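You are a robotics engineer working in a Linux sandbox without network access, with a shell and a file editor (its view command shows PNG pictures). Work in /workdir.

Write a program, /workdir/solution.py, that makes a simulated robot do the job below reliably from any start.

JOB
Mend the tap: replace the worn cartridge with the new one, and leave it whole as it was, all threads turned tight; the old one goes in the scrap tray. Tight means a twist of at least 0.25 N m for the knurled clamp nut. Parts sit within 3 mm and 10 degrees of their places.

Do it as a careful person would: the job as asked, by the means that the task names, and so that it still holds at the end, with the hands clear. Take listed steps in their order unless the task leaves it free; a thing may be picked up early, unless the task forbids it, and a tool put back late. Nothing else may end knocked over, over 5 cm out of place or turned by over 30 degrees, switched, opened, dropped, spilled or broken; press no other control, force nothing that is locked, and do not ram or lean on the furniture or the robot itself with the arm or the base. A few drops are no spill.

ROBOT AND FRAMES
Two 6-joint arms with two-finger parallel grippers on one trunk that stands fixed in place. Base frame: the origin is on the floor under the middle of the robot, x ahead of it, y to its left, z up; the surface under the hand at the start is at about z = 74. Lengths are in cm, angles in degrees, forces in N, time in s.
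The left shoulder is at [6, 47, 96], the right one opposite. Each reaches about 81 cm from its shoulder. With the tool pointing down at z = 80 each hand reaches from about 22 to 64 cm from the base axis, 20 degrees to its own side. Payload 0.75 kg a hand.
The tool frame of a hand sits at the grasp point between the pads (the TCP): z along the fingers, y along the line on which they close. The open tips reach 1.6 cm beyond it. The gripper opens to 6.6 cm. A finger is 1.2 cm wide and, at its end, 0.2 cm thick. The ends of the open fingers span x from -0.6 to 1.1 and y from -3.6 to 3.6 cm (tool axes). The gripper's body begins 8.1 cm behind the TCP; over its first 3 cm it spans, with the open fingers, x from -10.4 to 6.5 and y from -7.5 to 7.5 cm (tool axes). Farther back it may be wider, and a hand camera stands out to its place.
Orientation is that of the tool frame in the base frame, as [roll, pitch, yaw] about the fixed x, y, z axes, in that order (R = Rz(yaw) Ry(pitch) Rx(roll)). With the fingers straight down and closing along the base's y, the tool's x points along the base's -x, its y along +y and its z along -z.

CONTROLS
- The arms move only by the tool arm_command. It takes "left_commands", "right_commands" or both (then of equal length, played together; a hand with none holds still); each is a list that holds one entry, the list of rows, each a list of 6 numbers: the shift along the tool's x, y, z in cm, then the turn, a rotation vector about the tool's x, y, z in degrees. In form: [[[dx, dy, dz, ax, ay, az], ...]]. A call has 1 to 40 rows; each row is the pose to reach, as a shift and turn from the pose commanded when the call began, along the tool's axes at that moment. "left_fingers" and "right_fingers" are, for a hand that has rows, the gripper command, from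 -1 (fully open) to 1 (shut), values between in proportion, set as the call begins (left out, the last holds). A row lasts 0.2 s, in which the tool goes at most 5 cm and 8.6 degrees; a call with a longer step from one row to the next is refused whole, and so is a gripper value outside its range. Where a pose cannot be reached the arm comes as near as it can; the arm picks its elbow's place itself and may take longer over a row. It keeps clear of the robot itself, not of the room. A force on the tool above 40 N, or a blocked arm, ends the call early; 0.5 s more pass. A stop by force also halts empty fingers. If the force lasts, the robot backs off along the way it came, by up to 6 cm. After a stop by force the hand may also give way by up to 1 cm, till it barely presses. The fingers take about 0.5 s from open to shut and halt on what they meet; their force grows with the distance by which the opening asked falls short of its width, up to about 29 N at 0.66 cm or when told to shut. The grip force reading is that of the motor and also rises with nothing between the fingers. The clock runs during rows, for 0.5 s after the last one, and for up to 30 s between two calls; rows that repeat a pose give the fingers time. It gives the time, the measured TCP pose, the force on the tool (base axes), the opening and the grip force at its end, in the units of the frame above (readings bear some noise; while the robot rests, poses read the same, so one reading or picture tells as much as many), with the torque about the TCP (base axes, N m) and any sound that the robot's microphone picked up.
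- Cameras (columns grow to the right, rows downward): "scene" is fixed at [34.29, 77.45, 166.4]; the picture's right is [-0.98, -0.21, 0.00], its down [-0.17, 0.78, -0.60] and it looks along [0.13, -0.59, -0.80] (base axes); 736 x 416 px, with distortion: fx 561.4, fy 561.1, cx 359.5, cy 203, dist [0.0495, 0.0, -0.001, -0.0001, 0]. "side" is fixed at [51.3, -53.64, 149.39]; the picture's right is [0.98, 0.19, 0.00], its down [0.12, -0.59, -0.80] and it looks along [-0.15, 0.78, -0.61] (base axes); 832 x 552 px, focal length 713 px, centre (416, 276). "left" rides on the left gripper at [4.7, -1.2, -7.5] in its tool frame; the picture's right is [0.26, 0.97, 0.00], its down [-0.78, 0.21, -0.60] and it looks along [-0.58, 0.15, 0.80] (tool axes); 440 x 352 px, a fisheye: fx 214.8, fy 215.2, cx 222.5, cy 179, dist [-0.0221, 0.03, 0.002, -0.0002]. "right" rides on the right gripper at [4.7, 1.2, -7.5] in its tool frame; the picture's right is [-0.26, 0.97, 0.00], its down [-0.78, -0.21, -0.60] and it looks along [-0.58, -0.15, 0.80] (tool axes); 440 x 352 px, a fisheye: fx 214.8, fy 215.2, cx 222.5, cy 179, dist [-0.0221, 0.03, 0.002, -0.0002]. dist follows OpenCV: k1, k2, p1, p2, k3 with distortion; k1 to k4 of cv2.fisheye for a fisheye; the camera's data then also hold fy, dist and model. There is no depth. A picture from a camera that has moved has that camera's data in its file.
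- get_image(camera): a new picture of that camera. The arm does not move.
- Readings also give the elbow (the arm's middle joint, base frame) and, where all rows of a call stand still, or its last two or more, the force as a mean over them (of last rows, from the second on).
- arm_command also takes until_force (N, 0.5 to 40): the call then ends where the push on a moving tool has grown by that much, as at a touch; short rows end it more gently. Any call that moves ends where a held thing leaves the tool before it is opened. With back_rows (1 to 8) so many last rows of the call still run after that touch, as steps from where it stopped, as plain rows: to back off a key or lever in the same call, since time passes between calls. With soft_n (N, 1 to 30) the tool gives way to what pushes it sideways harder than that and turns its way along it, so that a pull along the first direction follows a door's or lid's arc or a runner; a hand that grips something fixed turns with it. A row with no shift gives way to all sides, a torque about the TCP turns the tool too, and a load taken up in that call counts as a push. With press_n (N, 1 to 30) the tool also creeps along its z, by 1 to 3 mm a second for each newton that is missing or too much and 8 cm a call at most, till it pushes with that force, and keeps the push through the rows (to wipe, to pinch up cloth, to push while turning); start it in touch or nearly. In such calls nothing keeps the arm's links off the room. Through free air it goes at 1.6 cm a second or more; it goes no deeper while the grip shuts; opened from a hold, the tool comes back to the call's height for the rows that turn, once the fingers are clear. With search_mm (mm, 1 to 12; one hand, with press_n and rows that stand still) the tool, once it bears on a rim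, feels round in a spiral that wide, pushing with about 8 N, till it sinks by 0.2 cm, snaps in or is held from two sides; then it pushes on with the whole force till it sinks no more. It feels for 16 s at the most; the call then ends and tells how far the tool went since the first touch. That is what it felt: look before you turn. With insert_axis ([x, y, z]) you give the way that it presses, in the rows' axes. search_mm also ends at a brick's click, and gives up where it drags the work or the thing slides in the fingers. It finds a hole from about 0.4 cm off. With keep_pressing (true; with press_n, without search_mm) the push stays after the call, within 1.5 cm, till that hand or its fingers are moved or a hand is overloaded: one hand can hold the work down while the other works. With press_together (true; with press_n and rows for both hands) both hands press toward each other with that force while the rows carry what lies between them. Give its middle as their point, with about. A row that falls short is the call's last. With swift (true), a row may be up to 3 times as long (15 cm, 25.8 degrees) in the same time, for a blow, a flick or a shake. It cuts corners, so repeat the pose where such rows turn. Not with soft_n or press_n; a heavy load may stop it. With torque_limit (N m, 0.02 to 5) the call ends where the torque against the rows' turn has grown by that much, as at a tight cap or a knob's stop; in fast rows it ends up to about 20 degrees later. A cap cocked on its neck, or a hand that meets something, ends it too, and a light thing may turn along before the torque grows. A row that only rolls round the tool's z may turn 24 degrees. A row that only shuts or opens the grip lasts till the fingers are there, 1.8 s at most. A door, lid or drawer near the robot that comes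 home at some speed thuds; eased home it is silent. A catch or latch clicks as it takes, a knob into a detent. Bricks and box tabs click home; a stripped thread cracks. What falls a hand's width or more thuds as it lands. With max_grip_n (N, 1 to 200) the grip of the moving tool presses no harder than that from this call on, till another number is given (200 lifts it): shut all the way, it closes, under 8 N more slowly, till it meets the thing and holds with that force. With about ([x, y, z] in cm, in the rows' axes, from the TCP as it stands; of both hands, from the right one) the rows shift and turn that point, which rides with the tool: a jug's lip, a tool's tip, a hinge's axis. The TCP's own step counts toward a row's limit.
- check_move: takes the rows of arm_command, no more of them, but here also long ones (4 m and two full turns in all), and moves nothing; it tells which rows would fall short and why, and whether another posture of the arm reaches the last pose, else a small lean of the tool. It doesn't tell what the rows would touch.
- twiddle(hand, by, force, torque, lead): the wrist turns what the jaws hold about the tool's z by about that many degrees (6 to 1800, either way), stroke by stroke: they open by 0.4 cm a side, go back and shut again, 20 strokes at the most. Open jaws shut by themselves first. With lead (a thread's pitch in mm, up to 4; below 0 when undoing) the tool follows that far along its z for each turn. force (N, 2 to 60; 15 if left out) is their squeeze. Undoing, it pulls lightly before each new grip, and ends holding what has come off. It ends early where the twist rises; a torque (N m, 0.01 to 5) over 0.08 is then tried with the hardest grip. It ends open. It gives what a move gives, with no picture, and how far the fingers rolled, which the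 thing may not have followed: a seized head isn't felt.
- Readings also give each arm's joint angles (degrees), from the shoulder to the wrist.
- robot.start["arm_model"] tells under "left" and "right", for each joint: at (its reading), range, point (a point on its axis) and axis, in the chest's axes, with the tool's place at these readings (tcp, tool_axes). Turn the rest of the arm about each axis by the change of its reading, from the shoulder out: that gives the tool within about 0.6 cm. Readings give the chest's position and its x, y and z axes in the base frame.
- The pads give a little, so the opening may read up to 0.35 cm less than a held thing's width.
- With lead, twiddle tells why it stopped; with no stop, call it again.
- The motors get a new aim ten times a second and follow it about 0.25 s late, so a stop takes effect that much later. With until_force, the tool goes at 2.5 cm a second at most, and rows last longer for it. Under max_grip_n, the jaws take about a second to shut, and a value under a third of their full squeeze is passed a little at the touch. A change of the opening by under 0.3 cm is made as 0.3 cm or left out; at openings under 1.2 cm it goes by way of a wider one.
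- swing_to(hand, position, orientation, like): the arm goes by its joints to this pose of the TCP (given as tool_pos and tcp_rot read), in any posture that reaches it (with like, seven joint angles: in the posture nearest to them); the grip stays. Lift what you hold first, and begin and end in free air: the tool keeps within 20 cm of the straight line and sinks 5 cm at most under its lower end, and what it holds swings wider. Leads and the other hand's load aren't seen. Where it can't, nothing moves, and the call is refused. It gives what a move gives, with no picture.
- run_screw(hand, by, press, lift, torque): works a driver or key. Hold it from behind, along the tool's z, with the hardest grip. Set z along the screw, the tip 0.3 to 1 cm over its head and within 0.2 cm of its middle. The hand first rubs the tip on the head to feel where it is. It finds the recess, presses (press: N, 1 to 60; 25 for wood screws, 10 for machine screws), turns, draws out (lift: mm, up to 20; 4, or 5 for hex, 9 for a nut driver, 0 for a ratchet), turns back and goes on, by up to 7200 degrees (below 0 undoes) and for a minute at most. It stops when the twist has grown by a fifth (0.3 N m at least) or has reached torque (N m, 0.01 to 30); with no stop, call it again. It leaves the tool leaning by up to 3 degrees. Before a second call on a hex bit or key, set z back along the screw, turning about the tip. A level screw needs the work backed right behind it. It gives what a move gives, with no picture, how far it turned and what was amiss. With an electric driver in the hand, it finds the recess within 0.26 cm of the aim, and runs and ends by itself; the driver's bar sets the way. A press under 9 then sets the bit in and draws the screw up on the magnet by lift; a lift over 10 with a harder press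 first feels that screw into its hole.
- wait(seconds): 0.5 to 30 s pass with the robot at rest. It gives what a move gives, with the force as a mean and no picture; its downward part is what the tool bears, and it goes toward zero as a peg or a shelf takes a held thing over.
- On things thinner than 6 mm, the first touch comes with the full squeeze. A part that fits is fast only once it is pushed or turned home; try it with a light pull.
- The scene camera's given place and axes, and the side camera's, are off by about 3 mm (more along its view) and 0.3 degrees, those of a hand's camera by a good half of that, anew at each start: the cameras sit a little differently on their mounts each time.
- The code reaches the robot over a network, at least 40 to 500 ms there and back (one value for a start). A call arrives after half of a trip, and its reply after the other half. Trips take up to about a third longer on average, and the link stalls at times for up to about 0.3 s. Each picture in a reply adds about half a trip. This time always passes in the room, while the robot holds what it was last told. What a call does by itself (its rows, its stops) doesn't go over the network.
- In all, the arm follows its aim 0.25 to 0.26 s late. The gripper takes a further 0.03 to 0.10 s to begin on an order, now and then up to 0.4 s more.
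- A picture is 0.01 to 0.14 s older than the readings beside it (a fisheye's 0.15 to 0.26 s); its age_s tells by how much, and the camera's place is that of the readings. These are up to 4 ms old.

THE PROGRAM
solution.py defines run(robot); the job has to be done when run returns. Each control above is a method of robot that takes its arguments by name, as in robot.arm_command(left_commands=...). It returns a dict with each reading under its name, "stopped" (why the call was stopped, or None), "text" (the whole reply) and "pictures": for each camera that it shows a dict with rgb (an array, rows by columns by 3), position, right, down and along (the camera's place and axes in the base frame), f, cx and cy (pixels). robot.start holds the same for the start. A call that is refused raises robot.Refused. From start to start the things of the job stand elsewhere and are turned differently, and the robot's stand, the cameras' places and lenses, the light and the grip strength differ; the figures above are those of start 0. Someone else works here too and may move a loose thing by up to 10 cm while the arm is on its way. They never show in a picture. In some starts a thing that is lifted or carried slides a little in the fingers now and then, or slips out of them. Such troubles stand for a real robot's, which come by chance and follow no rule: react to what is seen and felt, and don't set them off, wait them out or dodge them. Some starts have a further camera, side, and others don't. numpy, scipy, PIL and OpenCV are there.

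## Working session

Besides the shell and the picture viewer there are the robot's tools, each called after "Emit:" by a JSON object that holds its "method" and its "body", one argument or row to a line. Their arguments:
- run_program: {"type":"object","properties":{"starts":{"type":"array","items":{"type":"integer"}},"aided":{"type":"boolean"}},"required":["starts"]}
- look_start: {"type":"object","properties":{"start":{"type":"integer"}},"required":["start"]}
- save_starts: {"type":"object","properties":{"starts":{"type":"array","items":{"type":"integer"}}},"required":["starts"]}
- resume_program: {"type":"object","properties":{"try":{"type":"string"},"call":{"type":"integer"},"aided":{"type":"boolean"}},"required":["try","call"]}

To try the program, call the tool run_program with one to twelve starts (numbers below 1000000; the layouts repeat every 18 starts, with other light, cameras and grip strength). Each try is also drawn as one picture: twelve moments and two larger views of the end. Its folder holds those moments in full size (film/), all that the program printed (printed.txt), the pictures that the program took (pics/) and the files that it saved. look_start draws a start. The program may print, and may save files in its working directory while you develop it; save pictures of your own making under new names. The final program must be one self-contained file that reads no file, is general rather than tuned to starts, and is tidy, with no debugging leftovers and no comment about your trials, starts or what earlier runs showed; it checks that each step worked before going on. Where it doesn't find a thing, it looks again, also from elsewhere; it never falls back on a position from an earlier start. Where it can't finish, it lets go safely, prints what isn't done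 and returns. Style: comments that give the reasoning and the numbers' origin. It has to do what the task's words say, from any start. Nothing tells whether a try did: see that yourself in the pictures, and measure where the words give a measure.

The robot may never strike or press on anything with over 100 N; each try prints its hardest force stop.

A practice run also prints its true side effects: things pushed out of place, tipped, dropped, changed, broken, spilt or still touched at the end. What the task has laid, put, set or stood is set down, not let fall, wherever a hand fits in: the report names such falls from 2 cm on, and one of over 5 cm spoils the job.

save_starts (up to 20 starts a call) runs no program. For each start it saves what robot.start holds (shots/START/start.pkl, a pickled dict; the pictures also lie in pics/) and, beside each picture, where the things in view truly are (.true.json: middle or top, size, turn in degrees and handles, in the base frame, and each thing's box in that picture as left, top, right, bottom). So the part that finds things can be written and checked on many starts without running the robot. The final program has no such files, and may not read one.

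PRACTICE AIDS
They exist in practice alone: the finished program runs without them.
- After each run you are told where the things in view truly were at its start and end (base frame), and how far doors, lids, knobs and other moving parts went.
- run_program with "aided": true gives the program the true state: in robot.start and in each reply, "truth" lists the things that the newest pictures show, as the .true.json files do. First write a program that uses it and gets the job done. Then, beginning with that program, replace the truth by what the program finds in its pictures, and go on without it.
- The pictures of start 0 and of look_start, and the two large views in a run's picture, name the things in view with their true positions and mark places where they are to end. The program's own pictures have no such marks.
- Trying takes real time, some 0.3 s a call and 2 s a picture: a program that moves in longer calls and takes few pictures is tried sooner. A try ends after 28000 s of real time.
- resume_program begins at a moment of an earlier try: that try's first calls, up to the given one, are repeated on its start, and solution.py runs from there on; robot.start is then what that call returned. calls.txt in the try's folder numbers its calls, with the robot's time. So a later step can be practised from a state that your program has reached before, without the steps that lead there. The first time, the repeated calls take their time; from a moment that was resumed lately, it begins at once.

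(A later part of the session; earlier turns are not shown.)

```bash
cd /workdir && cat src/e_find.py src/f_part.py
```

```text
# ---------------------------------------------------------------------------------------------
# Finding things by their colours (as tints, so against the bench; grey is -0.2, -0.33)
# ---------------------------------------------------------------------------------------------

DOT_GAP = 1.2       # between the red and the blue dot on the lever


def is_block(red, yellow, light):
    return (red > 0.09) & (red < 0.38) & (yellow > -0.08) & (light < -0.25) & (light > -1.2)


def is_tray(red, yellow, light):
    return (red > 0.3) & (yellow < -0.05) & (light > -1.6)


def is_blue(red, yellow, light):
    return (red < -0.36) & (yellow < -0.6)


def is_wood(red, yellow, light):
    return (np.abs(red) < 0.1) & (np.abs(yellow) < 0.2) & (light > -0.9)


def colour_map(view, colour, grid):
    """The share of that colour at the points of a level grid."""
    mask = colour(*np.moveaxis(view.tint(), 2, 0)) & view.shows(view.pixels(), 0)
    return view.sample(mask.astype(np.float32), grid)


def find_block(view):
    """The middle of the brown block that bears the tap (3 cm high, 10 by 14), or None."""
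    grid = level_grid([47, 15], BENCH_Z + 3, 30, 0.25)
    brown = colour_map(view, is_block, grid)
    i, j = np.unravel_index(blur(brown, 16).argmax(), brown.shape)
    brown *= np.linalg.norm(grid - grid[i, j], axis=2) < 13
    brown = cv2.morphologyEx(brown, cv2.MORPH_OPEN, disc(3))
    if brown.sum() / 16 < 50:       # cm2; the tap itself hides a third of the block
        return None
    return at_height(cv2.minAreaRect(grid[brown > 0.5][:, :2].astype(np.float32))[0], BENCH_Z)


def find_tray(view, near, reach):
    """The middle of the red tray (12 by 10, 2.5 high) within `reach` of a place, or None.

    The rectangle is sought that holds the most red and the least wood, so it may be partly hidden.
    """
    cell = 0.25
    grid = level_grid(near, BENCH_Z + 1.5, reach + 8, cell)
    votes = (colour_map(view, is_tray, grid) - colour_map(view, is_wood, grid)) * cell ** 2
    square = level_grid((0, 0), 0, 8, cell)
    areas = np.max([cv2.filter2D(votes, -1, np.float32(
        (np.abs(square @ heading(a)) < 6) & (np.abs(square @ heading(a + 90)) < 5)))
        for a in range(0, 180, 6)], axis=0)
    if areas.max() < 55:            # cm2, of 120
        return None
    return at_height(grid[areas > areas.max() - 2].mean(0), BENCH_Z)


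def find_blue(view, near, reach):
    """The foot of the blue cartridge within `reach` of a place, or None.

    It is blue from 1 to 4.5 cm over the bench and, unlike the leaflet's print, stands on wood.
    """
    cell = 0.25
    levels = [level_grid(near, BENCH_Z + z, reach + 5, cell) for z in (0, 1.5, 3, 4.5)]
    blue = np.mean([blur(colour_map(view, is_blue, grid), 0.6 / cell) for grid in levels[1:]], axis=0)
    score = blue * (blur(colour_map(view, is_wood, levels[0]), 3 / cell) > 0.25)
    if score.max() < 0.45:
        return None
    return levels[0][np.unravel_index(score.argmax(), score.shape)]


def find_dots(view, near, reach):
    """The pixels of the red and the blue dot on a lever whose top is near this place, or None.

    The dots are 0.6 cm across and 1.2 cm apart.  Differences of the colour channels show them
    alike whether the chrome round them mirrors something dark or light.
    """
    r, g, b = np.moveaxis(view.rgb.astype(np.float32), 2, 0)
    strengths, cell = (r - 2 * g + b, b - r), 0.075
    grid = level_grid(near, near[2], reach + 1.5, cell)
    red, blue = [blur(s, 0.15 / cell) - blur(s, 0.5 / cell)
                 for s in (view.sample(strength, grid) for strength in strengths)]
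    best = 0, None
    for angle in range(0, 360, 10):
        step = heading(angle)[:2] * DOT_GAP / cell
        both = np.minimum(red, cv2.warpAffine(blue, np.c_[np.eye(2), -step[::-1]], blue.shape[::-1]))
        at = np.unravel_index(both.argmax(), both.shape)
        if both[at] > best[0]:
            best = both[at], grid[at] + np.outer([0, DOT_GAP], heading(angle))
    if best[0] < 6:                 # grey levels; the dots give 15 to 50, the rest under 4
        return None
    pixels, found = view.pixels(), []
    for strength, place in zip(strengths, best[1]):
        uv = view.project(place)
        for _ in range(3):
            size = np.linalg.norm(pixels - uv, axis=2) * np.linalg.norm(place - view.p) / view.focal[0]
            floor = np.median(strength[(size > 0.45) & (size < 0.7)])
            weight = strength[size < 0.55] - floor
            weight = np.clip(weight / weight.max(), 0.3, 0.7) - 0.3
            uv = weight @ pixels[size < 0.55] / weight.sum()
        found.append(uv)
    return np.array(found)


def meet(origins, directions):
    """The point nearest to some rays."""
    across = np.eye(3) - directions[:, :, None] * directions[:, None, :]
    return np.linalg.solve(across.sum(0), np.einsum("nij,nj->i", across, origins))


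# ---------------------------------------------------------------------------------------------
# The round parts
# ---------------------------------------------------------------------------------------------

GREY = (-0.19, -0.27)
PADS = np.array([0.25, 0, 0.8])     # the middle of the fingers' pads, in the tool's frame


class Part:
    """A round part of the tap.  Its pose (foot, R) is that of its foot, with z along its axis."""

    name = ""
    drums = rims = ()   # its solid, as (radius, bottom, top), and its edges, as (radius, height)
    matt = False        # whether its sides show too; polished ones mirror the wood
    face = None         # a circle (radius, height) on which it shows its tint (red, yellow)
    tint = None
    seat_z = None       # the height of its foot in the whole tap
    entry = None        # how far over its seat it can first catch on something
    sunk = None         # how far over its seat it is past that, and stops at worst in its fit
    tight_fit = False
    height_error = 0.3  # of what a picture gives for it on the tap
    grip = None         # the height of the tool point over its foot
    width = None        # the fingers' opening on it
    squeeze = 200       # newtons; 200 is all that the gripper has
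    spans = (0,)        # the points along its x axis that need room on the bench
    aim = None          # the bearing that its x axis has in the tap, where that matters

    def __init__(self):
        self.foot, self.R = None, np.eye(3)

    def on_tap(self):
        return self.foot[2] > BENCH_Z + 8

    def has_fallen(self):
        return self.R[2, 2] < 0.5

    def grasp_point(self, foot, R):
        """The tool point that has the pads' middle on its axis.

        A leaning fingertip reaches lower with its corner, so it is held that much higher.
        """
        return foot + (self.grip - 0.8 + 0.4 * apart(R[:, 2], (0, 0))) * UP - R @ PADS

    def outline(self, view, foot, R, count):
        """Points and tangents (in the part's axes) of the contours that a camera sees."""
        eye, points, tangents = R.T @ (view.p - foot), [], []
        for radius, z in self.rims:
            for angle in np.linspace(0, 360, count, endpoint=False):
                points.append(at_height(radius * heading(angle), z))
                tangents.append(heading(angle + 90))
        for radius, bottom, top in self.drums:
            if self.matt and apart(eye, (0, 0)) > 2 * radius:
                aside = np.degrees(np.arccos(radius / apart(eye, (0, 0))))
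                for z in np.linspace(bottom + 0.3, top - 0.3, count // 8):
                    points += [radius * heading(bearing(eye) + a) + z * UP for a in (-aside, aside)]
                    tangents += [UP, UP]
        points = np.array(points)
        sight = points[:, None] + unit(eye - points)[:, None] * np.arange(0.1, 8, 0.1)[:, None]
        r, z = np.hypot(sight[..., 0], sight[..., 1]), sight[..., 2]
        hidden = np.any([(r < radius - 0.02) & (z > bottom) & (z < top)
                         for radius, bottom, top in self.drums], axis=(0, 2))
        if foot[2] > BENCH_Z + 8:       # on the tap, what is under the collar's rim is covered
            hidden |= foot[2] + points[:, 2] < COLLAR_Z - 0.5
        return points[~hidden], np.array(tangents)[~hidden]

    def marks(self, view, feet, R):
        """How well (0 to 1) the part's markings show, for each of some places of its foot."""
        return np.ones(len(feet))

    def _guesses(self, view, foot, R, slack):
        """The few poses, within the slack, at which the most edges run along the contours.

        They come as (score, foot, R).
        """
        pixel = np.linalg.norm(foot + self.grip * R[:, 2] - view.p) / view.focal[0]
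        step = max(2.5 * pixel, slack[0] / 60)
        shifts = np.stack(np.meshgrid(*[np.arange(-int(s / step), int(s / step) + 1) * step
                                        for s in slack]), -1).reshape(-1, 3)
        points, tangents = self.outline(view, foot, R, 24)
        places = foot + shifts[:, None] + points @ R.T
        along = view.project(places + 0.01 * tangents @ R.T) - view.project(places)
        u, v = np.moveaxis(unit(along), 2, 0)
        uu, uv, vv = np.moveaxis(view.sample(view.slopes(), places), 2, 0)
        scores = ((uu - vv) * (v * v - u * u) - 4 * uv * u * v).mean(1)
        scores *= self.marks(view, foot + shifts, R)
        guesses = []
        while len(guesses) < 4 and scores.max() > 0:
            best = shifts[scores.argmax()]
            guesses.append((scores.max(), foot + best, R))
            scores[np.linalg.norm(shifts - best, axis=1) < 0.5] = 0
        return guesses

    def _refine(self, view, foot, R, prior, slack):
        """Fit the contours to the edges; gives the share of them that was seen, and the pose."""
        def pose(x):
            return prior + x[:3], R @ turn([x[3], x[4], 0])

        def off(x):
            at, rotation = pose(x)
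            return ((view.project(at + points @ rotation.T) - edges) * normals).sum(1)

        def misfit(x):
            # Neighbouring edges err alike, so each counts little, and far ones hardly at all.
            return np.r_[0.5 * weight * np.arctan(off(x) / 0.7), 2 * x / slack]
        x = np.r_[foot - prior, 0, 0]
        for reach in (4, 3, 2):
            at, rotation = pose(x)
            points, tangents = self.outline(view, at, rotation, 48)
            edges, normals, steep = find_edges(view, view.rgb.astype(np.float32),
                                               at + points @ rotation.T, tangents @ rotation.T, reach)
            weight = np.clip(steep / 2 - 0.5, 0, 1)     # grain and noise give 1 grey level a pixel
            x = x + least_squares(lambda step: misfit(x + step), np.zeros(5), max_nfev=15).x
        at, rotation = pose(x)
        face = np.array([[self.face[0] * heading(a) + self.face[1] * UP for a in range(0, 360, 15)]])
        tint = np.median(view.sample(view.tint(), at + face @ rotation.T)[0], axis=0)
        seen = np.mean(weight * (np.abs(off(x)) < 1)) * self.marks(view, at[None], rotation)[0]
        return seen * (apart(tint, self.tint) < 0.35), at, rotation

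    def fit(self, view, foot, R, aside, height, tilt):
        """How well (0 to 1) the picture shows the part near a pose, and the pose that it shows.

        It may be off by so many cm aside and in height, and by so many degrees of tilt.
        """
        slack = np.array([aside, aside, height, tilt, tilt])
        guesses = self._guesses(view, foot, R, slack[:3])
        fits = [self._refine(view, *guess, foot, slack) for _, *guess in guesses]
        return max(fits, key=lambda found: found[0], default=(0.0, foot, R))


class Lever(Part):
    """Its x axis runs along the blade; the blue dot is on its +y side."""

    name = "lever"
    drums, rims = [(2.1, 0, 2.3), (1.9, 2.3, 2.57)], [(2.1, 2.3), (1.9, 2.57)]
    face, tint = (1.4, 2.57), GREY
    seat_z, entry, sunk, tight_fit = BENCH_Z + 14.9, 1.7, 1.1, True
    grip, width = 2.1, 4.06
    spans = (0, 7)

    def _guesses(self, view, foot, R, slack):
        top = self.drums[-1][2]
        dots = find_dots(view, foot + top * UP, slack[0])
        if dots is None:
            return []
        heights = foot[2] + top + np.arange(-int(slack[2] / 0.4), int(slack[2] / 0.4) + 1) * 0.4
        return [(1, (red + blue) / 2 - top * UP, turn(UP * (bearing(blue - red) - 90)))
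                for red, blue in (view.hit(dots, z) for z in heights)]


class Shroud(Part):
    name = "shroud"
    drums, rims = [(2.75, 0, 3.3), (2.35, 3.3, 3.7)], [(2.75, 3.3), (2.35, 3.7), (1.2, 3.7)]
    face, tint = (1.8, 3.7), GREY
    seat_z, entry, sunk, tight_fit = BENCH_Z + 11.1, 2.9, 1.5, True
    grip, width = 2.5, 5.39


class Nut(Part):
    name = "clamp nut"
    drums, rims = [(2.45, 0, 2.47)], [(2.45, 2.47), (1.19, 2.47)]
    face, tint = (1.8, 2.47), (0.02, 0.49)
    seat_z, entry, sunk = BENCH_Z + 11.5, 2.0, 0.85
    grip, width = 2.2, 4.86
    PITCH, THREAD = 0.15, 0.6       # cm a turn, and cm from tight to free


class Ring(Part):
    name = "pressure ring"
    drums, rims = [(1.9, 0, 0.85)], [(1.9, 0), (1.9, 0.85), (1.16, 0.85)]
    face, tint = (1.5, 0.85), GREY
    seat_z, entry, sunk = BENCH_Z + 12.6, 2.5, 0.35
    grip, width, squeeze = 1.85, 3.68, 15

    def grasp_point(self, foot, R):
        """On the tap the fingertips have to stay over the collar, which is wider than the ring."""
        return super().grasp_point(foot, R) + 0.25 * UP * (foot[2] > BENCH_Z + 8)


class Cartridge(Part):
    """Body, neck and stem; it is held by the neck.  Its x axis points to the lug."""

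    drums, matt = [(1.75, 0, 3.25), (1.06, 3.25, 5.3), (0.43, 5.3, 7.15)], True
    rims = [(1.75, 0.1), (1.75, 3.25), (1.06, 5.3), (0.43, 5.35), (0.43, 7.15)]
    face = (0.75, 5.3)
    seat_z, entry, sunk, tight_fit = BENCH_Z + 9.3, 3.2, 2.6, True
    grip, width = 5.55, 2.06
    height_error = 0.8              # seated, it shows little more than its thin stem
    LYING_Z = BENCH_Z + 1.75        # the height of its axis when it has fallen over

    def grasp_across(self, fingers, side):
        """The tool's pose on its neck as it lies; side 1 has the camera at its foot, -1 at its stem."""
        closing = unit(np.cross(side * self.R[:, 2], fingers))
        R = np.c_[np.cross(closing, fingers), closing, fingers]
        return at_height(self.foot + 4.55 * self.R[:, 2], self.LYING_Z + 0.2) - R @ PADS, R

    def outline(self, view, foot, R, count):
        """Seen edge-on, the rims of a lying cartridge would outweigh its sides: space them evenly."""
        if R[2, 2] > 0.5:
            return super().outline(view, foot, R, count)
        points, tangents = super().outline(view, foot, R, 3 * count)
        cell = 12 / count * view.focal[0] / np.linalg.norm(foot - view.p)
        _, kept = np.unique(view.project(foot + points @ R.T) // cell, axis=0, return_index=True)
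        return points[kept], tangents[kept]

    def marks(self, view, feet, R):
        """Lying, it shows a white band 0.9 cm from its foot, over a fifth lighter than its body."""
        if R[2, 2] > 0.5:
            return super().marks(view, feet, R)
        arc = [1.75 * turn(a * R[:, 2]) @ UP for a in range(-45, 46, 15)]
        below, band, above = [view.sample(view.tint(), feet[:, None] + z * R[:, 2] + arc)[..., 2]
                              for z in (0.4, 0.9, 1.5)]
        return np.clip((band - np.maximum(below, above)).mean(1) / 0.2, 0, 1)

    def fit_lying(self, view, near, reach):
        """As fit, for a cartridge that lies on its side within `reach` of a place, any way round."""
        def best(count, poses, slack):
            guesses = [guess for middle, axis in poses for guess in self._guesses(
                view, at_height(middle - 3 * axis, self.LYING_Z), swing(UP, axis), (slack, slack, 0))]
            return sorted(guesses, key=lambda guess: -guess[0])[:count]
        rough = best(6, [(near, heading(a)) for a in range(0, 360, 15)], reach)
        fine = best(3, [(foot + 3 * R[:, 2], turn(a * UP) @ R[:, 2])
                        for _, foot, R in rough for a in range(-12, 13, 3)], 0.7)
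        fits = [self._refine(view, foot, R, foot, np.array([1, 1, 0.15, 8, 8])) for _, foot, R in fine]
        return max(fits, key=lambda found: found[0], default=(0.0, self.foot, self.R))


class WornCartridge(Cartridge):
    name, tint = "worn cartridge", (-0.03, -0.13)

    def marks(self, view, feet, R):
        """It is as brown as the bench; standing, its dark olive stem tells it from the wood."""
        if R[2, 2] < 0.5:
            return super().marks(view, feet, R)
        stem = feet[:, None] + np.outer(np.linspace(5.8, 7, 7), R[:, 2])
        red, yellow, light = np.median(view.sample(view.tint(), stem), axis=1).T
        return (red - yellow / 2 < -0.06) & (light < -0.15)     # the stem gives -0.22 and -0.9


class NewCartridge(Cartridge):
    name, tint = "new cartridge", (-0.62, -0.82)
    lug_read_at = None              # where it stood when the lug's direction was read


def find_collar(view, near):
    """The middle of the empty seat's brass rim, and the share of its outline that was seen.

    Only its outer edge (radius 2.07), where chrome turns yellow, is free of walls and shadows.
    """
    yellow = view.rgb[..., 0].astype(np.float32) - view.rgb[..., 2]
    outward = np.array([heading(a) for a in range(0, 360, 5)])

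    def rim(xy):
        return at_height(xy, COLLAR_Z) + 2.07 * outward

    def off(xy):
        return ((view.project(rim(xy)) - edges) * normals).sum(1)
    middle = near[:2]
    for reach in (10, 5, 3):
        edges, normals, steep = find_edges(view, yellow, rim(middle), np.cross(UP, outward), reach,
                                           signed=True)
        weight = np.clip(steep / 6 - 0.3, 0, 1)
        middle = least_squares(lambda xy: weight * off(xy), middle, loss="cauchy", f_scale=0.5).x
    return at_height(middle, COLLAR_Z), np.mean(weight * (np.abs(off(middle)) < 1))


def find_mark(view, centre, radius, width):
    """The bearing of the bluest stretch, `width` cm long, of a level circle.

    That is the blue lug against the wood, or the notch in the brass collar.  Also gives how many
    times more it stands out than any other stretch.
    """
    image = view.rgb[..., 2].astype(np.float32) - view.rgb[..., 1]
    angles = np.arange(0.0, 360)
    circle = centre + np.array([[(radius + d) * heading(a) for a in angles] for d in (-0.05, 0, 0.05)])
    profile = view.sample(image, circle).mean(0)
    profile = np.maximum(profile, 0.6 * np.median(profile))     # lit or shaded, yellow is yellow
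    span = round(np.degrees(width / radius))
    profile = profile - median_filter(profile, 3 * span, mode="wrap")
    means = uniform_filter1d(profile, span, mode="wrap")
    off = wrap(angles - means.argmax())
    weight = (np.clip(profile / means.max(), 0.3, 0.7) - 0.3) * (np.abs(off) < 0.8 * span)
    return (wrap(means.argmax() + weight @ off / weight.sum()),
            means.max() / max(means[np.abs(off) > 1.2 * span].max(), 1.0))
```

```bash
cd /workdir && sed -n 1,330p src/h_job.py
```

```text
# ---------------------------------------------------------------------------------------------
# The job
# ---------------------------------------------------------------------------------------------

class Job:
    HOVER = 6.0         # cm over a grasp: the fingertips clear every part, and the camera sees it
    SEEN = 0.5          # the share of a part's contours that counts as seeing it
    HELD = 0.4          # the same between the fingers, which hide some of them
    MOVED = 11.0        # cm: somebody may move a loose thing by 10
    ASIDE = np.array([-8.0, 18.0, 0.0])     # from the tap to where the left hand best puts things down

    def __init__(self, robot):
        self.robot, self.bench = robot, Bench()
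        self.left, self.right = Hand(robot, "left", self.bench), Hand(robot, "right", self.bench)
        self.scene = View(robot.start["pictures"]["scene"])
        # The hands and their leans, in the order of choice; leaning ahead lengthens the reach.
        self.ways = [(self.left, 0)] + [(hand, lean) for lean in (15, 25, 33, 42, 0, -15)
                                        for hand in (self.left, self.right)]
        self.lever, self.shroud, self.nut, self.ring = Lever(), Shroud(), Nut(), Ring()
        self.worn, self.new = WornCartridge(), NewCartridge()
        self.parts = [self.lever, self.shroud, self.nut, self.ring, self.worn, self.new]
        self.tap = self.tray = None
        self.taken = []     # places on the bench that turned out not to be bare

    # -- finding things -----------------------------------------------------------------------

    def overview(self):
        """A new picture of the fixed camera, in the map's frame, with the arms out of the way."""
        for hand in (self.right, self.left):
            hand.park()
        picture = self.robot.get_image(camera="scene")["pictures"]["scene"]
        return View(picture).placed(self.scene.p, self.scene.R)

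    def survey(self):
        """Map the bench, and measure the tap's axis and the direction of its lever."""
        hand, views = self.left, [self.overview(), self.scene]
        block = next((b for b in map(find_block, views) if b is not None), None)
        if block is None:
            raise Trouble("the tap was not found")
        self.bench.hide_tap(block, 4.5)
        for view in views:
            self.bench.add(view)
        top, sights = at_height(block, LEVER_TOP), {}
        # Looking to the right, the hand has the most wood in common with the fixed camera.  The
        # last picture extends the map to the left, where the parts will stand.
        for yaw, offset in ((-90, 5.5 * UP), (-170, 3.5 * UP), (-90, 3.5 * UP), (0, 3.5 * UP),
                            (90, 3.5 * UP), (0, self.ASIDE + 4.5 * UP)):
            hand.travel(top + offset, tool_rot(yaw))
            view = hand.look()
            if hand.score < hand.MATCHED:
                continue
            dots = find_dots(view, top, 1 if sights else 5) if apart(hand.p, top) < 5 else None
            if dots is not None:
                top, sights[len(self.bench.views)] = view.hit(dots, LEVER_TOP).mean(0), dots
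                self.bench.hide_tap(top, 3.5)
            self.bench.add(view)
        if len(sights) < 3:
            raise Trouble("the tap's lever was not found")
        self.bench.adjust()
        origins, to_red, to_blue = np.moveaxis(
            [(self.bench.views[i].p, *self.bench.views[i].rays(dots)) for i, dots in sights.items()], 1, 0)
        red, blue = meet(origins, to_red), meet(origins, to_blue)
        top = (red + blue) / 2
        self.tap, self.lever.aim = at_height(top, BENCH_Z), bearing(blue - red) - 90
        # The fixed camera's distance is known to 1 % only; the tap's height sets the scale.
        self.bench.rescale((LEVER_TOP - BENCH_Z) / (top[2] - BENCH_Z), self.tap)
        self.scene, hand.matched_at = self.bench.views[0], None
        for part in self.parts[:5]:
            part.foot = at_height(self.tap, part.seat_z)
        self.lever.R = turn(UP * self.lever.aim)
        self.tray = self.scan(find_tray, self.scene, "scrap tray")
        self.new.foot = self.scan(find_blue, self.scene, self.new.name)

    def lookouts(self, centre):
        """Pictures from travelling height, round a place; each with the middle of what it shows."""
        for offset in sorted(itertools.product((0, -12, 12), (0, -14, 14)), key=np.count_nonzero):
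            place = at_height(centre[:2] + offset, Hand.TRAVEL_Z)
            hand = self.left if place[1] > -5 else self.right
            R = tool_rot(hand.azimuth(place))
            place = hand.overhead(at_height((max(place[0], 28), place[1]), 0), R)
            self.use(hand).travel(place, R)
            yield hand.look(), at_height(place + 4 * heading(hand.azimuth(place)), BENCH_Z)

    def scan(self, finder, view, name):
        """Find a coloured thing in the fixed camera's picture, or else with the hands' cameras."""
        middle = np.array([48.0, 0.0, BENCH_Z])
        views = itertools.chain([view], (seen for seen, _ in self.lookouts(middle)))
        for place in (finder(view, middle, 32) for view in views):
            if place is not None:
                return place
        raise Trouble(f"the {name} was not found")

    def follow_tray(self, view):
        """Note where the tray is now, for somebody may have moved it."""
        tray = find_tray(view, self.tray, self.MOVED)
        self.tray = self.scan(find_tray, self.overview(), "scrap tray") if tray is None else tray

    def stands(self, view, part, near, reach, floor=0.0):
        """Whether a picture shows the part standing near a place; if so, its pose is noted."""
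        near = at_height(near, BENCH_Z + floor)
        seen, foot, R = part.fit(view, near, upright(part.R), reach, 0.15, 1.5)
        # Seen aslant, a cartridge that lies is much like one that stands.
        if isinstance(part, Cartridge) and seen < 0.7 and self.lies(view, part, near, reach + 3):
            raise Mishap(f"the {part.name} has fallen over")
        # Over a wide area chance fits score up to 0.65.  And two parts cannot stand in one place.
        if seen <= (self.SEEN if reach < 3 else 0.66) or any(
                apart(foot, other.foot) < 3 for other in self.parts if other is not part):
            return False
        part.foot, part.R = foot, upright(R)
        return True

    def lies(self, view, part, near, reach):
        """Whether a picture shows a cartridge on its side near a place; if so, its pose is noted."""
        seen, foot, R = part.fit_lying(view, near, reach)
        if seen > self.SEEN:
            part.foot, part.R = foot, R
        return seen > self.SEEN

    def sits(self, view, part):
        """Whether a picture shows the part on the tap; if so, its pose is noted."""
        seen, foot, R = part.fit(view, at_height(self.tap, part.foot[2]), upright(part.R), 0.3, 1.2, 2)
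        if seen > self.SEEN:
            part.foot, part.R = foot, upright(R)
        return seen > self.SEEN

    def seek(self, part):
        """Find a part that is not where it was."""
        for view, middle in self.lookouts(part.foot):
            if self.stands(view, part, middle, self.MOVED):
                return
        raise Trouble(f"the {part.name} was not found")

    def look_down_on(self, place, z, wrists=(0, 90, 160)):
        """A picture with the left camera, which is 4.8 cm off the tool's axis, over a place."""
        hand = self.use(self.left)
        for wrist in wrists:
            R = tool_rot(hand.azimuth(place) + wrist)
            p = at_height(place - 0.85 * R @ hand.mount, z)
            if hand.reaches(p, R):
                break
        hand.travel(p, R)
        return hand.look()

    def read_notch(self):
        """Measure the direction of the gap in the empty seat's brass rim."""
        for wrists in ((0, 90, 160), (-90, -160), (160,)):      # the chrome mirrors other things
            view = self.look_down_on(self.tap, 92, wrists)
            middle, seen = find_collar(view, self.tap)
            notch, clarity = find_mark(view, middle, 1.94, 0.9)
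            if seen > self.SEEN and clarity > 4:
                self.new.aim = notch
                return
        raise Trouble("the notch for the cartridge's lug was not found")

    def read_lug(self):
        """Measure the direction of the new cartridge's lug, which stands out seen from above."""
        new = self.new
        for _ in range(4):
            view = self.look_down_on(new.foot, BENCH_Z + 9.5)
            if not any(self.stands(view, new, new.foot, reach) for reach in (1.5, self.MOVED)):
                self.seek(new)
            elif apart(view.p, new.foot) < 1.8:
                lug, clarity = find_mark(view, new.foot + 3.2 * UP, 1.92, 0.75)
                if clarity > 5:
                    new.R, new.lug_read_at = turn(UP * lug), new.foot
                    return
        raise Trouble("the new cartridge's lug was not found")

    # -- choosing hands and places ------------------------------------------------------------

    def use(self, hand):
        """Get the other arm out of this one's way."""
        (self.right if hand is self.left else self.left).park()
        return hand

    def is_clear(self, hand, part, p, R):
        """Whether a hand reaches a grasp, with the gripper's body clear of what stands round it."""
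        # The collar's rim, the spout (rising to 12.3 cm at 16 from the axis), a cartridge's top.
        points = [at_height(self.tap + 2.75 * heading(a), COLLAR_Z) for a in range(0, 360, 45)]
        points += [self.tap + 7.5 * UP + d * (heading(self.lever.aim) + 0.3 * UP) for d in range(4, 19)]
        points += [other.foot + 7.3 * UP for other in (self.worn, self.new) if other is not part]
        q = (np.array(points) - p) @ R
        # The body spans x from -10.4 to 6.5 and y from -7.5 to 7.5, from 8.1 behind the tool point.
        gaps = np.maximum(0, np.maximum([-10.4, -7.5, -np.inf] - q, q - [6.5, 7.5, -8.1]))
        # The wrist meets the trunk 22.5 cm from the robot's middle.
        return (hand.reaches(p + self.HOVER * UP, R) and apart(p - 20 * R[:, 2], (0, 0)) > 24.5
                and np.linalg.norm(gaps, axis=1).min() > 0.8)

    def serves(self, hand, lean, part, place):
        """Whether a hand that leans so far can take a part that stands here."""
        R = tool_rot(hand.facing(place, lean), lean)
        return self.is_clear(hand, part, part.grasp_point(at_height(place, BENCH_Z), R), R)

    def way(self, part, *places):
        """The hand and the lean that serve all these places: the left, upright, if it can."""
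        for hand, lean in self.ways:
            if all(self.serves(hand, lean, part, place) for place in places):
                return hand, lean
        raise Trouble(f"the {part.name} is, or has to go, out of reach")

    def has_room(self, part, place, radius):
        """Whether the bench is bare round a place, and stays well clear of the other things."""
        others = [other.foot + span * other.R[:, 0] for other in self.parts if other is not part
                  for span in other.spans if not other.on_tap()] + self.taken
        return (apart(place, self.tray) > radius + 7 and self.bench.is_bare(place, radius)
                and all(apart(place, other) > radius + 4.5 for other in others))

    def free_spots(self, part, near):
        """The places with room for a part, the nearest first."""
        places = [np.array([x, y, BENCH_Z]) for x in range(28, 60, 2) for y in range(-36, 64, 2)]
        for place in sorted(places, key=lambda place: apart(place, near)):
            # The gripper's body stands out by 12.8 cm, the tap's by 2.75.
            if apart(place, self.tap) > 16 and all(
                    self.has_room(part, place + span * heading(0), 5) for span in part.spans):
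                yield place
        raise Trouble(f"there is no room for the {part.name}")

    # -- taking and putting down --------------------------------------------------------------

    def grip(self, hand, part, R, lean=0):
        """Come down on a part from just over it, and shut the fingers."""
        if not hand.descend(part.grasp_point(part.foot, R), R):
            hand.relax()
            raise Mishap(f"something was in the way to the {part.name}")
        # Fingers that shut on a part that somebody has just moved would knock it over.
        if not part.on_tap():
            seen, _, _ = part.fit(hand.look(), part.foot, part.R, 0.3, 0.15, 1.5)
            if seen < self.HELD:
                raise Mishap(f"the {part.name} is not between the fingers")
        if abs(hand.shut(part.squeeze) - part.width) > 0.3:
            raise Mishap(f"the {part.name} was not gripped")
        # Closing brings the part to the middle between the fingers.
        part.foot = part.foot - hand.R[:, 1] * (hand.R[:, 1] @ (part.foot + part.grip * UP - hand.p))
        hand.lean = lean
        hand.hold(part)

    def yaw_at_tap(self, part):
        """The hand's yaw for pulling a part off or pushing it home.

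        Under load the soft arm strays along its reach.  Fingers that close along that line keep
        the part from twisting out of them; only the lever has to be held across its blade.
        """
        return self.lever.aim if part is self.lever else self.left.azimuth(self.tap) + 90

    def draw_off(self, part):
        """Pull the held part up off the tap; a push fit takes up to 25 N."""
        hand = self.left
        for _ in range(4):
            hand.press(30, 2.0, way=UP)
            if hand.load()[0][2] > part.seat_z + part.entry + 0.3:
                return True
        return False

    def approach_on_tap(self, part):
        """Bring the open hand over a part on the tap, and see that it is there."""
        hand, R = self.use(self.left), tool_rot(self.yaw_at_tap(part))
        for height in (4.0, 6.0):
            hand.travel(part.grasp_point(part.foot, R) + height * UP, R)
            if self.sits(hand.look(), part):
                return R
        raise Trouble(f"the {part.name} is not on the tap")

    def take_off(self, part):
        """Take a part off the tap, and keep it in the left hand."""
        R = self.approach_on_tap(part)
        # As built, these two sit true on the axis; they are seen from the pose that puts parts back.
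        if part in (self.shroud, self.nut) and self.worn.on_tap():
            self.tap = at_height(0.3 * self.tap + 0.7 * part.foot, BENCH_Z)
        if part is self.nut:
            return self.unscrew()
        seated = part.foot[2] < part.seat_z + part.height_error + 0.15
        part.foot = at_height(self.tap, part.seat_z if seated else part.foot[2])
        self.grip(self.left, part, R)
        if not self.draw_off(part):
            raise Mishap(f"the {part.name} does not come off")

    def grip_for(self, part, *places):
        """The hand, lean and yaw for picking a part up to take it to these places."""
        hand, lean = self.way(part, part.foot, *places)
        azimuth = hand.facing(part.foot, lean)
        if (hand, lean) != (self.left, 0) or part.aim is None:
            return hand, lean, azimuth
        if part is self.new and (part.lug_read_at is None or apart(part.lug_read_at, part.foot) > 0.8):
            self.read_lug()
        # As the hand will stand at the tap, so far as the wrist turns (175 degrees either way).
        yaw = bearing(part.R[:, 0]) - part.aim + self.yaw_at_tap(part)
        return hand, lean, azimuth + np.clip(wrap(yaw - azimuth), -165, 165)

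    def pick_up(self, part, *places):
        """Pick a part up from the bench.  It is looked at first, for it may have been moved."""
        if part.has_fallen():
            self.stand_up(part)
        for _ in range(6):
            hand, lean, yaw = self.grip_for(part, *places)
            R, was = tool_rot(yaw, lean), (part.foot, part.R)
            self.use(hand).travel(part.grasp_point(part.foot, R) + self.HOVER * UP, R)
            view = hand.look()
            if not any(self.stands(view, part, part.foot, reach) for reach in (2, self.MOVED)):
                self.seek(part)
            elif (apart(part.foot, was[0]) < (0.8 if part is self.new and lean == 0 else 2)
                  and angle_between(part.R[:, 0], was[1][:, 0]) < 8):
                self.grip(hand, part, R, lean)
                hand.lift(hand.p[2] + 4)
                return hand
        raise Trouble(f"the {part.name} could not be picked up")

    def carry(self, hand, foot, yaw):
        """Bring the held part upright to a place, and look how it sits in the fingers there."""
        part = hand.part
        hand.travel(*hand.carrying_to(foot, yaw))
        view = hand.look()
        # The pose noted at the grasp is good to 2 mm; only a clearly better fit shows a slide.
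        kept = part.fit(view, *hand.load(), 0.25, 0.3, 1.5)
        slid = part.fit(view, *hand.load(), 1.0, 1.5, 6)
        seen, part.foot, part.R = slid if slid[0] > kept[0] + 0.1 else kept
        if seen < self.HELD:
            part.foot, part.R = hand.load()
        hand.hold(part)
        return view

    def lower(self, hand, z):
        """Lower the held part till it bears, which should be with its foot at this height."""
        for _ in range(3):
            before = hand.p[2]
            hand.press(3, 3.2)
            if hand.load()[0][2] < z + 0.25 or hand.p[2] > before - 0.1:
                break
        hand.part.foot, hand.part.R = hand.load()
```

```bash
cd /workdir && sed -n 330,660p src/h_job.py
```

```text
        hand.part.foot, hand.part.R = hand.load()

    def set_down(self, hand, place, yaw, floor=0.0):
        """Lower the held part onto a place, let go, and see that it stands."""
        part = hand.part
        hand.move(*hand.carrying_to(at_height(place, BENCH_Z + floor + 1.8), yaw))
        self.lower(hand, BENCH_Z + floor)
        # If it bears too early, it has either slid down between the fingers or met something.
        if part.foot[2] > BENCH_Z + floor + 1.0 and not self.stands(hand.look(), part, place, 1, floor):
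            self.taken.append(place)
            raise Mishap(f"something was in the way of the {part.name}")
        hand.open()
        hand.lift(hand.p[2] + self.HOVER)
        view = hand.look()
        if not self.stands(view, part, part.foot, 2, floor):
            raise Mishap(f"the {part.name} does not stand where it was put")
        return view

    def stand_aside(self, hand, near, *ways):
        """Stand the held part on a bare place that the left hand, upright, and these ways serve."""
        part, ways = hand.part, [(self.left, 0), (hand, hand.lean), *ways]
        for _ in range(4):
            # Out to 54 cm the left hand also gets over a place at travelling height.
            place = next(spot for spot in self.free_spots(part, near)
                         if apart(spot, self.left.shoulder) < 54
                         and all(self.serves(*way, part, spot) for way in ways))
            yaw = hand.facing(place, hand.lean)
            if part is self.lever and not hand.lean:
                yaw = hand.yaw_for(0)
            # From 3 cm beyond it, the camera sees the place in the rows above the held part.
            view = self.carry(hand, hand.overhead(place + 3 * heading(yaw), tool_rot(yaw, hand.lean))
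                              - part.grip * UP, yaw)
            if not self.bench.shows_taken(view, place, view.project(part.foot + 2.2 * hand.R[:, 0])[1]):
                return self.set_down(hand, place, yaw)
            self.taken.append(place)
        raise Trouble(f"there is no room for the {part.name}")

    def put_on(self, part):
        """Lower the held part onto the tap and push it home, feeling for the way in if it catches."""
        hand = self.left

        def pose(over_seat):
            yaw = self.yaw_at_tap(part) if part.aim is None else hand.yaw_for(part.aim)
            return hand.carrying_to(at_height(self.tap, part.seat_z + over_seat), yaw), yaw

        def over_seat():
            return hand.load()[0][2] - part.seat_z
        self.carry(hand, at_height(self.tap, part.seat_z + part.entry + 4), pose(0)[1])
        # On a steady way down the joints' friction is steady too, and the corrections settle.
        for above in (2.6, 1.8, 1.1, 0.7, 0.5, 0.35, 0.2):
            hand.correct(*pose(part.entry + above)[0])
            if above < 1 and apart(hand.load()[0], self.tap) < 0.08:
                break
        hand.press(4, 0.8 + part.entry / 1.6)
        if over_seat() > part.sunk:
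            hand.press(7, 0.4, search_mm=4)
        if over_seat() > part.sunk:
            raise Mishap(f"the {part.name} did not find its way in")
        # Push fits take up to 25 N.  A push that is not straight jams, so the hand gives way sideways.
        # At 30 N the arm bends by 0.2 cm, so a part that is home reads that much under its seat.
        if part.tight_fit:
            hand.press(15, 2.0, soft_n=3)
            for _ in range(3):
                before = over_seat()
                hand.press(30, 2.6, soft_n=3)
                if over_seat() < -0.3 or before - 0.15 < over_seat() < 0.2:
                    break
            if over_seat() > 0.4:
                raise Mishap(f"the {part.name} does not go home")
        part.foot, part.R = hand.load()
        hand.open()

    def check_seat(self, part, most):
        """Back off, and see that the part sits at most so far over its seat, the right way round."""
        def is_right():
            return part.foot[2] < part.seat_z + most and (
                part is not self.lever or abs(wrap(bearing(part.R[:, 0]) - part.aim)) < 7)
        self.left.lift(self.left.p[2] + 4.5)
        if not (self.sits(self.left.look(), part) and is_right()):
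            self.approach_on_tap(part)      # a second look, before undoing anything
            if not is_right():
                raise Mishap(f"the {part.name} does not sit right")

    # -- a cartridge that has fallen over ------------------------------------------------------

    def take_lying(self, hand, part, fingers, side):
        """Grip a lying cartridge across its neck, and lift it."""
        for reach in (self.MOVED, 2):
            p, R = part.grasp_across(fingers, side)
            self.use(hand).travel(p + self.HOVER * UP, R)
            if not self.lies(hand.look(), part, part.foot + 3 * part.R[:, 2], reach):
                self.seek(part)
                raise Mishap(f"the {part.name} has moved")
        hand.open(4.4)      # wide open, the lower of two leaning fingers would meet the bench
        if not hand.descend(*part.grasp_across(fingers, side)):
            hand.relax()
            raise Mishap(f"something was in the way to the {part.name}")
        if not 1.7 < hand.shut() < 4:       # neck or body
            raise Mishap(f"the {part.name} was not gripped")
        hand.hold(part)
        hand.lift(hand.p[2] + 4)

    def stand_up(self, part):
        """Stand a fallen cartridge on its foot again.

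        So near the bench the hand cannot turn from upright to level, but it can from 35 degrees
        one way to 55 the other.  For that the cartridge is first laid where the gripper's body has
        room behind it, pointing 45 degrees off the arm's line, clear of the wrist's dead point.
        """
        self.bench.add(self.overview())     # where it stood before, the bench is bare now
        for (hand, lean), off in itertools.product(self.ways, (0, 15, 30)):
            azimuth = hand.azimuth(part.foot)
            fingers = tool_rot(hand.facing(part.foot, lean) - np.copysign(off, azimuth), lean)[:, 2]
            side = 1 if heading(azimuth) @ part.R[:, 2] > 0 else -1
            if self.is_clear(hand, part, *part.grasp_across(fingers, side)):
                break
        else:
            raise Trouble(f"the {part.name} lies out of reach")
        self.take_lying(hand, part, fingers, side)
        hand.lean = 0

        def laying(place, yaw):
            foot = at_height(place + 4.55 * heading(yaw), part.LYING_Z + 2)
            return hand.carrying_to(foot, yaw + 180 * (side > 0), -heading(yaw))

        def suits(raiser, place, yaw):
            return (self.is_clear(hand, part, *laying(place, yaw))
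                    and self.is_clear(raiser, part, place + 1.5 * UP, tool_rot(yaw + 180, -35))
                    and self.is_clear(raiser, part, place + 5 * UP, tool_rot(yaw, 55))
                    and self.has_room(part, place - 8 * heading(yaw), 7))
        raiser, place, yaw = next((raiser, place, raiser.azimuth(place) + off)
                                  for place in self.free_spots(part, part.foot)
                                  for raiser in (self.left, self.right) for off in (-45, 45)
                                  if suits(raiser, place, raiser.azimuth(place) + off))
        hand.travel(*laying(place, yaw))
        self.lower(hand, part.LYING_Z)
        hand.open(4.4)
        hand.lift(hand.p[2] + 4)
        hand.open()
        self.take_lying(raiser, part, tool_rot(yaw, 35)[:, 2], 1)
        raiser.lean = 55
        raiser.travel(*raiser.carrying_to(place + 2.5 * UP, yaw))
        self.lower(raiser, BENCH_Z)
        part.foot, part.R = at_height(part.foot, BENCH_Z), upright(part.R)
        raiser.open()
        raiser.lift(raiser.p[2] + self.HOVER)

    # -- the nut ------------------------------------------------------------------------------

    def reach_round_nut(self, wrist):
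        """Bring the open fingers round the nut, on its axis, with the wrist at one end of its range."""
        hand, nut = self.left, self.nut
        p = at_height(self.tap, nut.foot[2] + nut.grip)
        hand.roll(wrist - hand.wrist)
        hand.look()
        R = tool_rot(hand.azimuth(self.tap) + wrist)
        hand.move(p + 3.5 * UP, R)
        if not hand.descend(p, R):
            raise Mishap("something was in the way to the clamp nut")

    def unscrew(self):
        """Turn the nut in strokes of 320 degrees till it lifts off."""
        hand, nut = self.left, self.nut
        rise = nut.PITCH * 320 / 360
        self.reach_round_nut(-160)
        for stroke in range(1, 10):
            if abs(hand.shut() - nut.width) > 0.3:
                raise Mishap("the clamp nut was not gripped")
            hand.roll(320, rise)
            if stroke * rise > nut.THREAD:
                nut.foot = at_height(self.tap, nut.seat_z + nut.THREAD)
                hand.lean = 0
                hand.hold(nut)
                hand.press(8, 1.6, way=UP)
                if hand.load()[0][2] > nut.seat_z + nut.THREAD + 0.6 and self.draw_off(nut):
                    return
            hand.open()
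            hand.roll(-160 - hand.wrist)
        raise Trouble("the clamp nut does not come off")

    def screw_on(self):
        """Run the nut down with a light grip, which slips at the end; then tighten it by degrees."""
        hand, nut = self.left, self.nut
        self.reach_round_nut(160)
        for _ in range(9):
            hand.shut(15)
            hand.roll(-160 - hand.wrist, -nut.PITCH * 320 / 360, pace=15, torque_limit=0.2)
            if hand.stopped and hand.wrist > -130:
                hand.relax()
                if self.tighten():
                    break
            hand.open()
            hand.roll(160 - hand.wrist)
        else:
            raise Mishap("the clamp nut does not get tight")
        hand.relax()
        hand.open()

    def tighten(self):
        """Add to the twist till it reads 0.5 N m: the 0.25 asked, the wrist's friction and a margin."""
        hand, start = self.left, self.left.wrist
        hand.shut()
        for _ in range(20):
            if hand.moment[2] > 0.5:
                return True
            if hand.wrist < start - 25:
                break
            # The wrist's twist grows by 0.17 N m for each degree that its command leads.
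            hand.roll(-np.clip((0.6 - hand.moment[2]) / 0.17, 1, 3))
        return False

    # -- the steps ----------------------------------------------------------------------------

    def recover(self, part):
        """After a mishap, get the part to stand on the bench or sit on the tap, and know where."""
        self.new.lug_read_at = None
        for hand in (self.left, self.right):
            if hand.part and hand.width > 1:
                if apart(hand.p, self.tap) < 2:
                    self.draw_off(part)
                self.stand_aside(hand, self.tap + self.ASIDE)
            elif np.linalg.norm(hand.p - hand.home) > 5:
                if hand.part:
                    part.foot = hand.load()[0]
                hand.open()
                hand.lift(hand.p[2] + 4)
                if apart(part.foot, self.tap) < 2 and part.on_tap():
                    part.foot = at_height(self.tap, part.seat_z + 0.7)
                else:
                    part.foot = at_height(part.foot, BENCH_Z)

    def persist(self, step, part):
        """Do a step; after a mishap, begin it again from where the part has got to."""
        for attempt in range(8):
            try:
                if attempt:
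                    self.recover(part)
                return step(part)
            except Mishap as mishap:
                print(f"{mishap}; trying again")
        raise Trouble(f"the {part.name} could not be handled")

    def remove(self, part):
        if part.on_tap():
            self.take_off(part)
            self.stand_aside(self.left, self.tap + self.ASIDE)

    def scrap(self, worn):
        """Take the worn cartridge to the tray, changing the grip on the way if the tray is far."""
        if worn.has_fallen() and apart(worn.foot + 2 * worn.R[:, 2], self.tray) < 4.5:
            return      # it has slipped into the tray, where it may as well lie
        hand = self.left if worn.on_tap() else None
        if hand:
            self.take_off(worn)
        for _ in range(6):
            hand = hand or self.pick_up(worn, self.tray)
            if not self.serves(hand, hand.lean, worn, self.tray):
                self.stand_aside(hand, (self.tap + self.tray) / 2, self.way(worn, self.tray))
                hand = None
                continue
            yaw, was = hand.facing(self.tray, hand.lean), self.tray
            self.follow_tray(self.carry(hand, at_height(self.tray, BENCH_Z + self.HOVER), yaw))
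            if apart(self.tray, was) < 2.5:
                self.follow_tray(self.set_down(hand, self.tray, yaw, floor=0.4))
                if apart(self.tray, worn.foot) < 3.5:       # the tray is 10 cm wide, the cartridge 3.5
                    return
                hand = None
        raise Trouble("the worn cartridge did not get to the tray")

    def fit(self, part):
        """Put a part on the tap; one that the left hand cannot take upright is brought nearer first."""
        if part.on_tap():
            self.remove(part)
        hand = self.pick_up(part)
        while (hand, hand.lean) != (self.left, 0):
            self.stand_aside(hand, (self.tap + part.foot) / 2)
            hand = self.pick_up(part)
        self.put_on(part)
        if part is self.nut:
            self.check_seat(part, part.sunk)
            self.screw_on()
        self.check_seat(part, part.height_error)

    def steps(self):
        """The job, as (what is still to do, how)."""
        yield "finding the tap", self.survey
        for part in (self.lever, self.shroud, self.nut, self.ring):
            yield f"taking off the {part.name}", functools.partial(self.persist, self.remove, part)
        yield "scrapping the worn cartridge", functools.partial(self.persist, self.scrap, self.worn)
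        yield "finding the notch", self.read_notch
        for part in (self.new, self.ring, self.nut, self.shroud, self.lever):
            yield f"fitting the {part.name}", functools.partial(self.persist, self.fit, part)

    def leave(self):
        """Put down what a hand still holds, and get the hands clear."""
        for hand in (self.left, self.right):
            if hand.part and not hand.part.has_fallen():
                with contextlib.suppress(Trouble, self.robot.Refused):
                    self.recover(hand.part)
            with contextlib.suppress(Trouble, self.robot.Refused):
                # What found no proper place is lowered where it is; a press goes 8 cm at most.
                for _ in range(3 if hand.part else 0):
                    hand.press(3, 6.0)
                if hand.width < hand.OPEN - 0.3:
                    hand.open()
                hand.park()


def run(robot):
    job = Job(robot)
    steps = list(job.steps())
    for done, (_, step) in enumerate(steps):
        try:
            step()
        except (Trouble, robot.Refused) as trouble:
            print(f"Stopped: {trouble}.  Not done: {', '.join(name for name, _ in steps[done:])}.")
            break
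    else:
        print("The tap is mended, and the worn cartridge is in the scrap tray.")
    job.leave()
```

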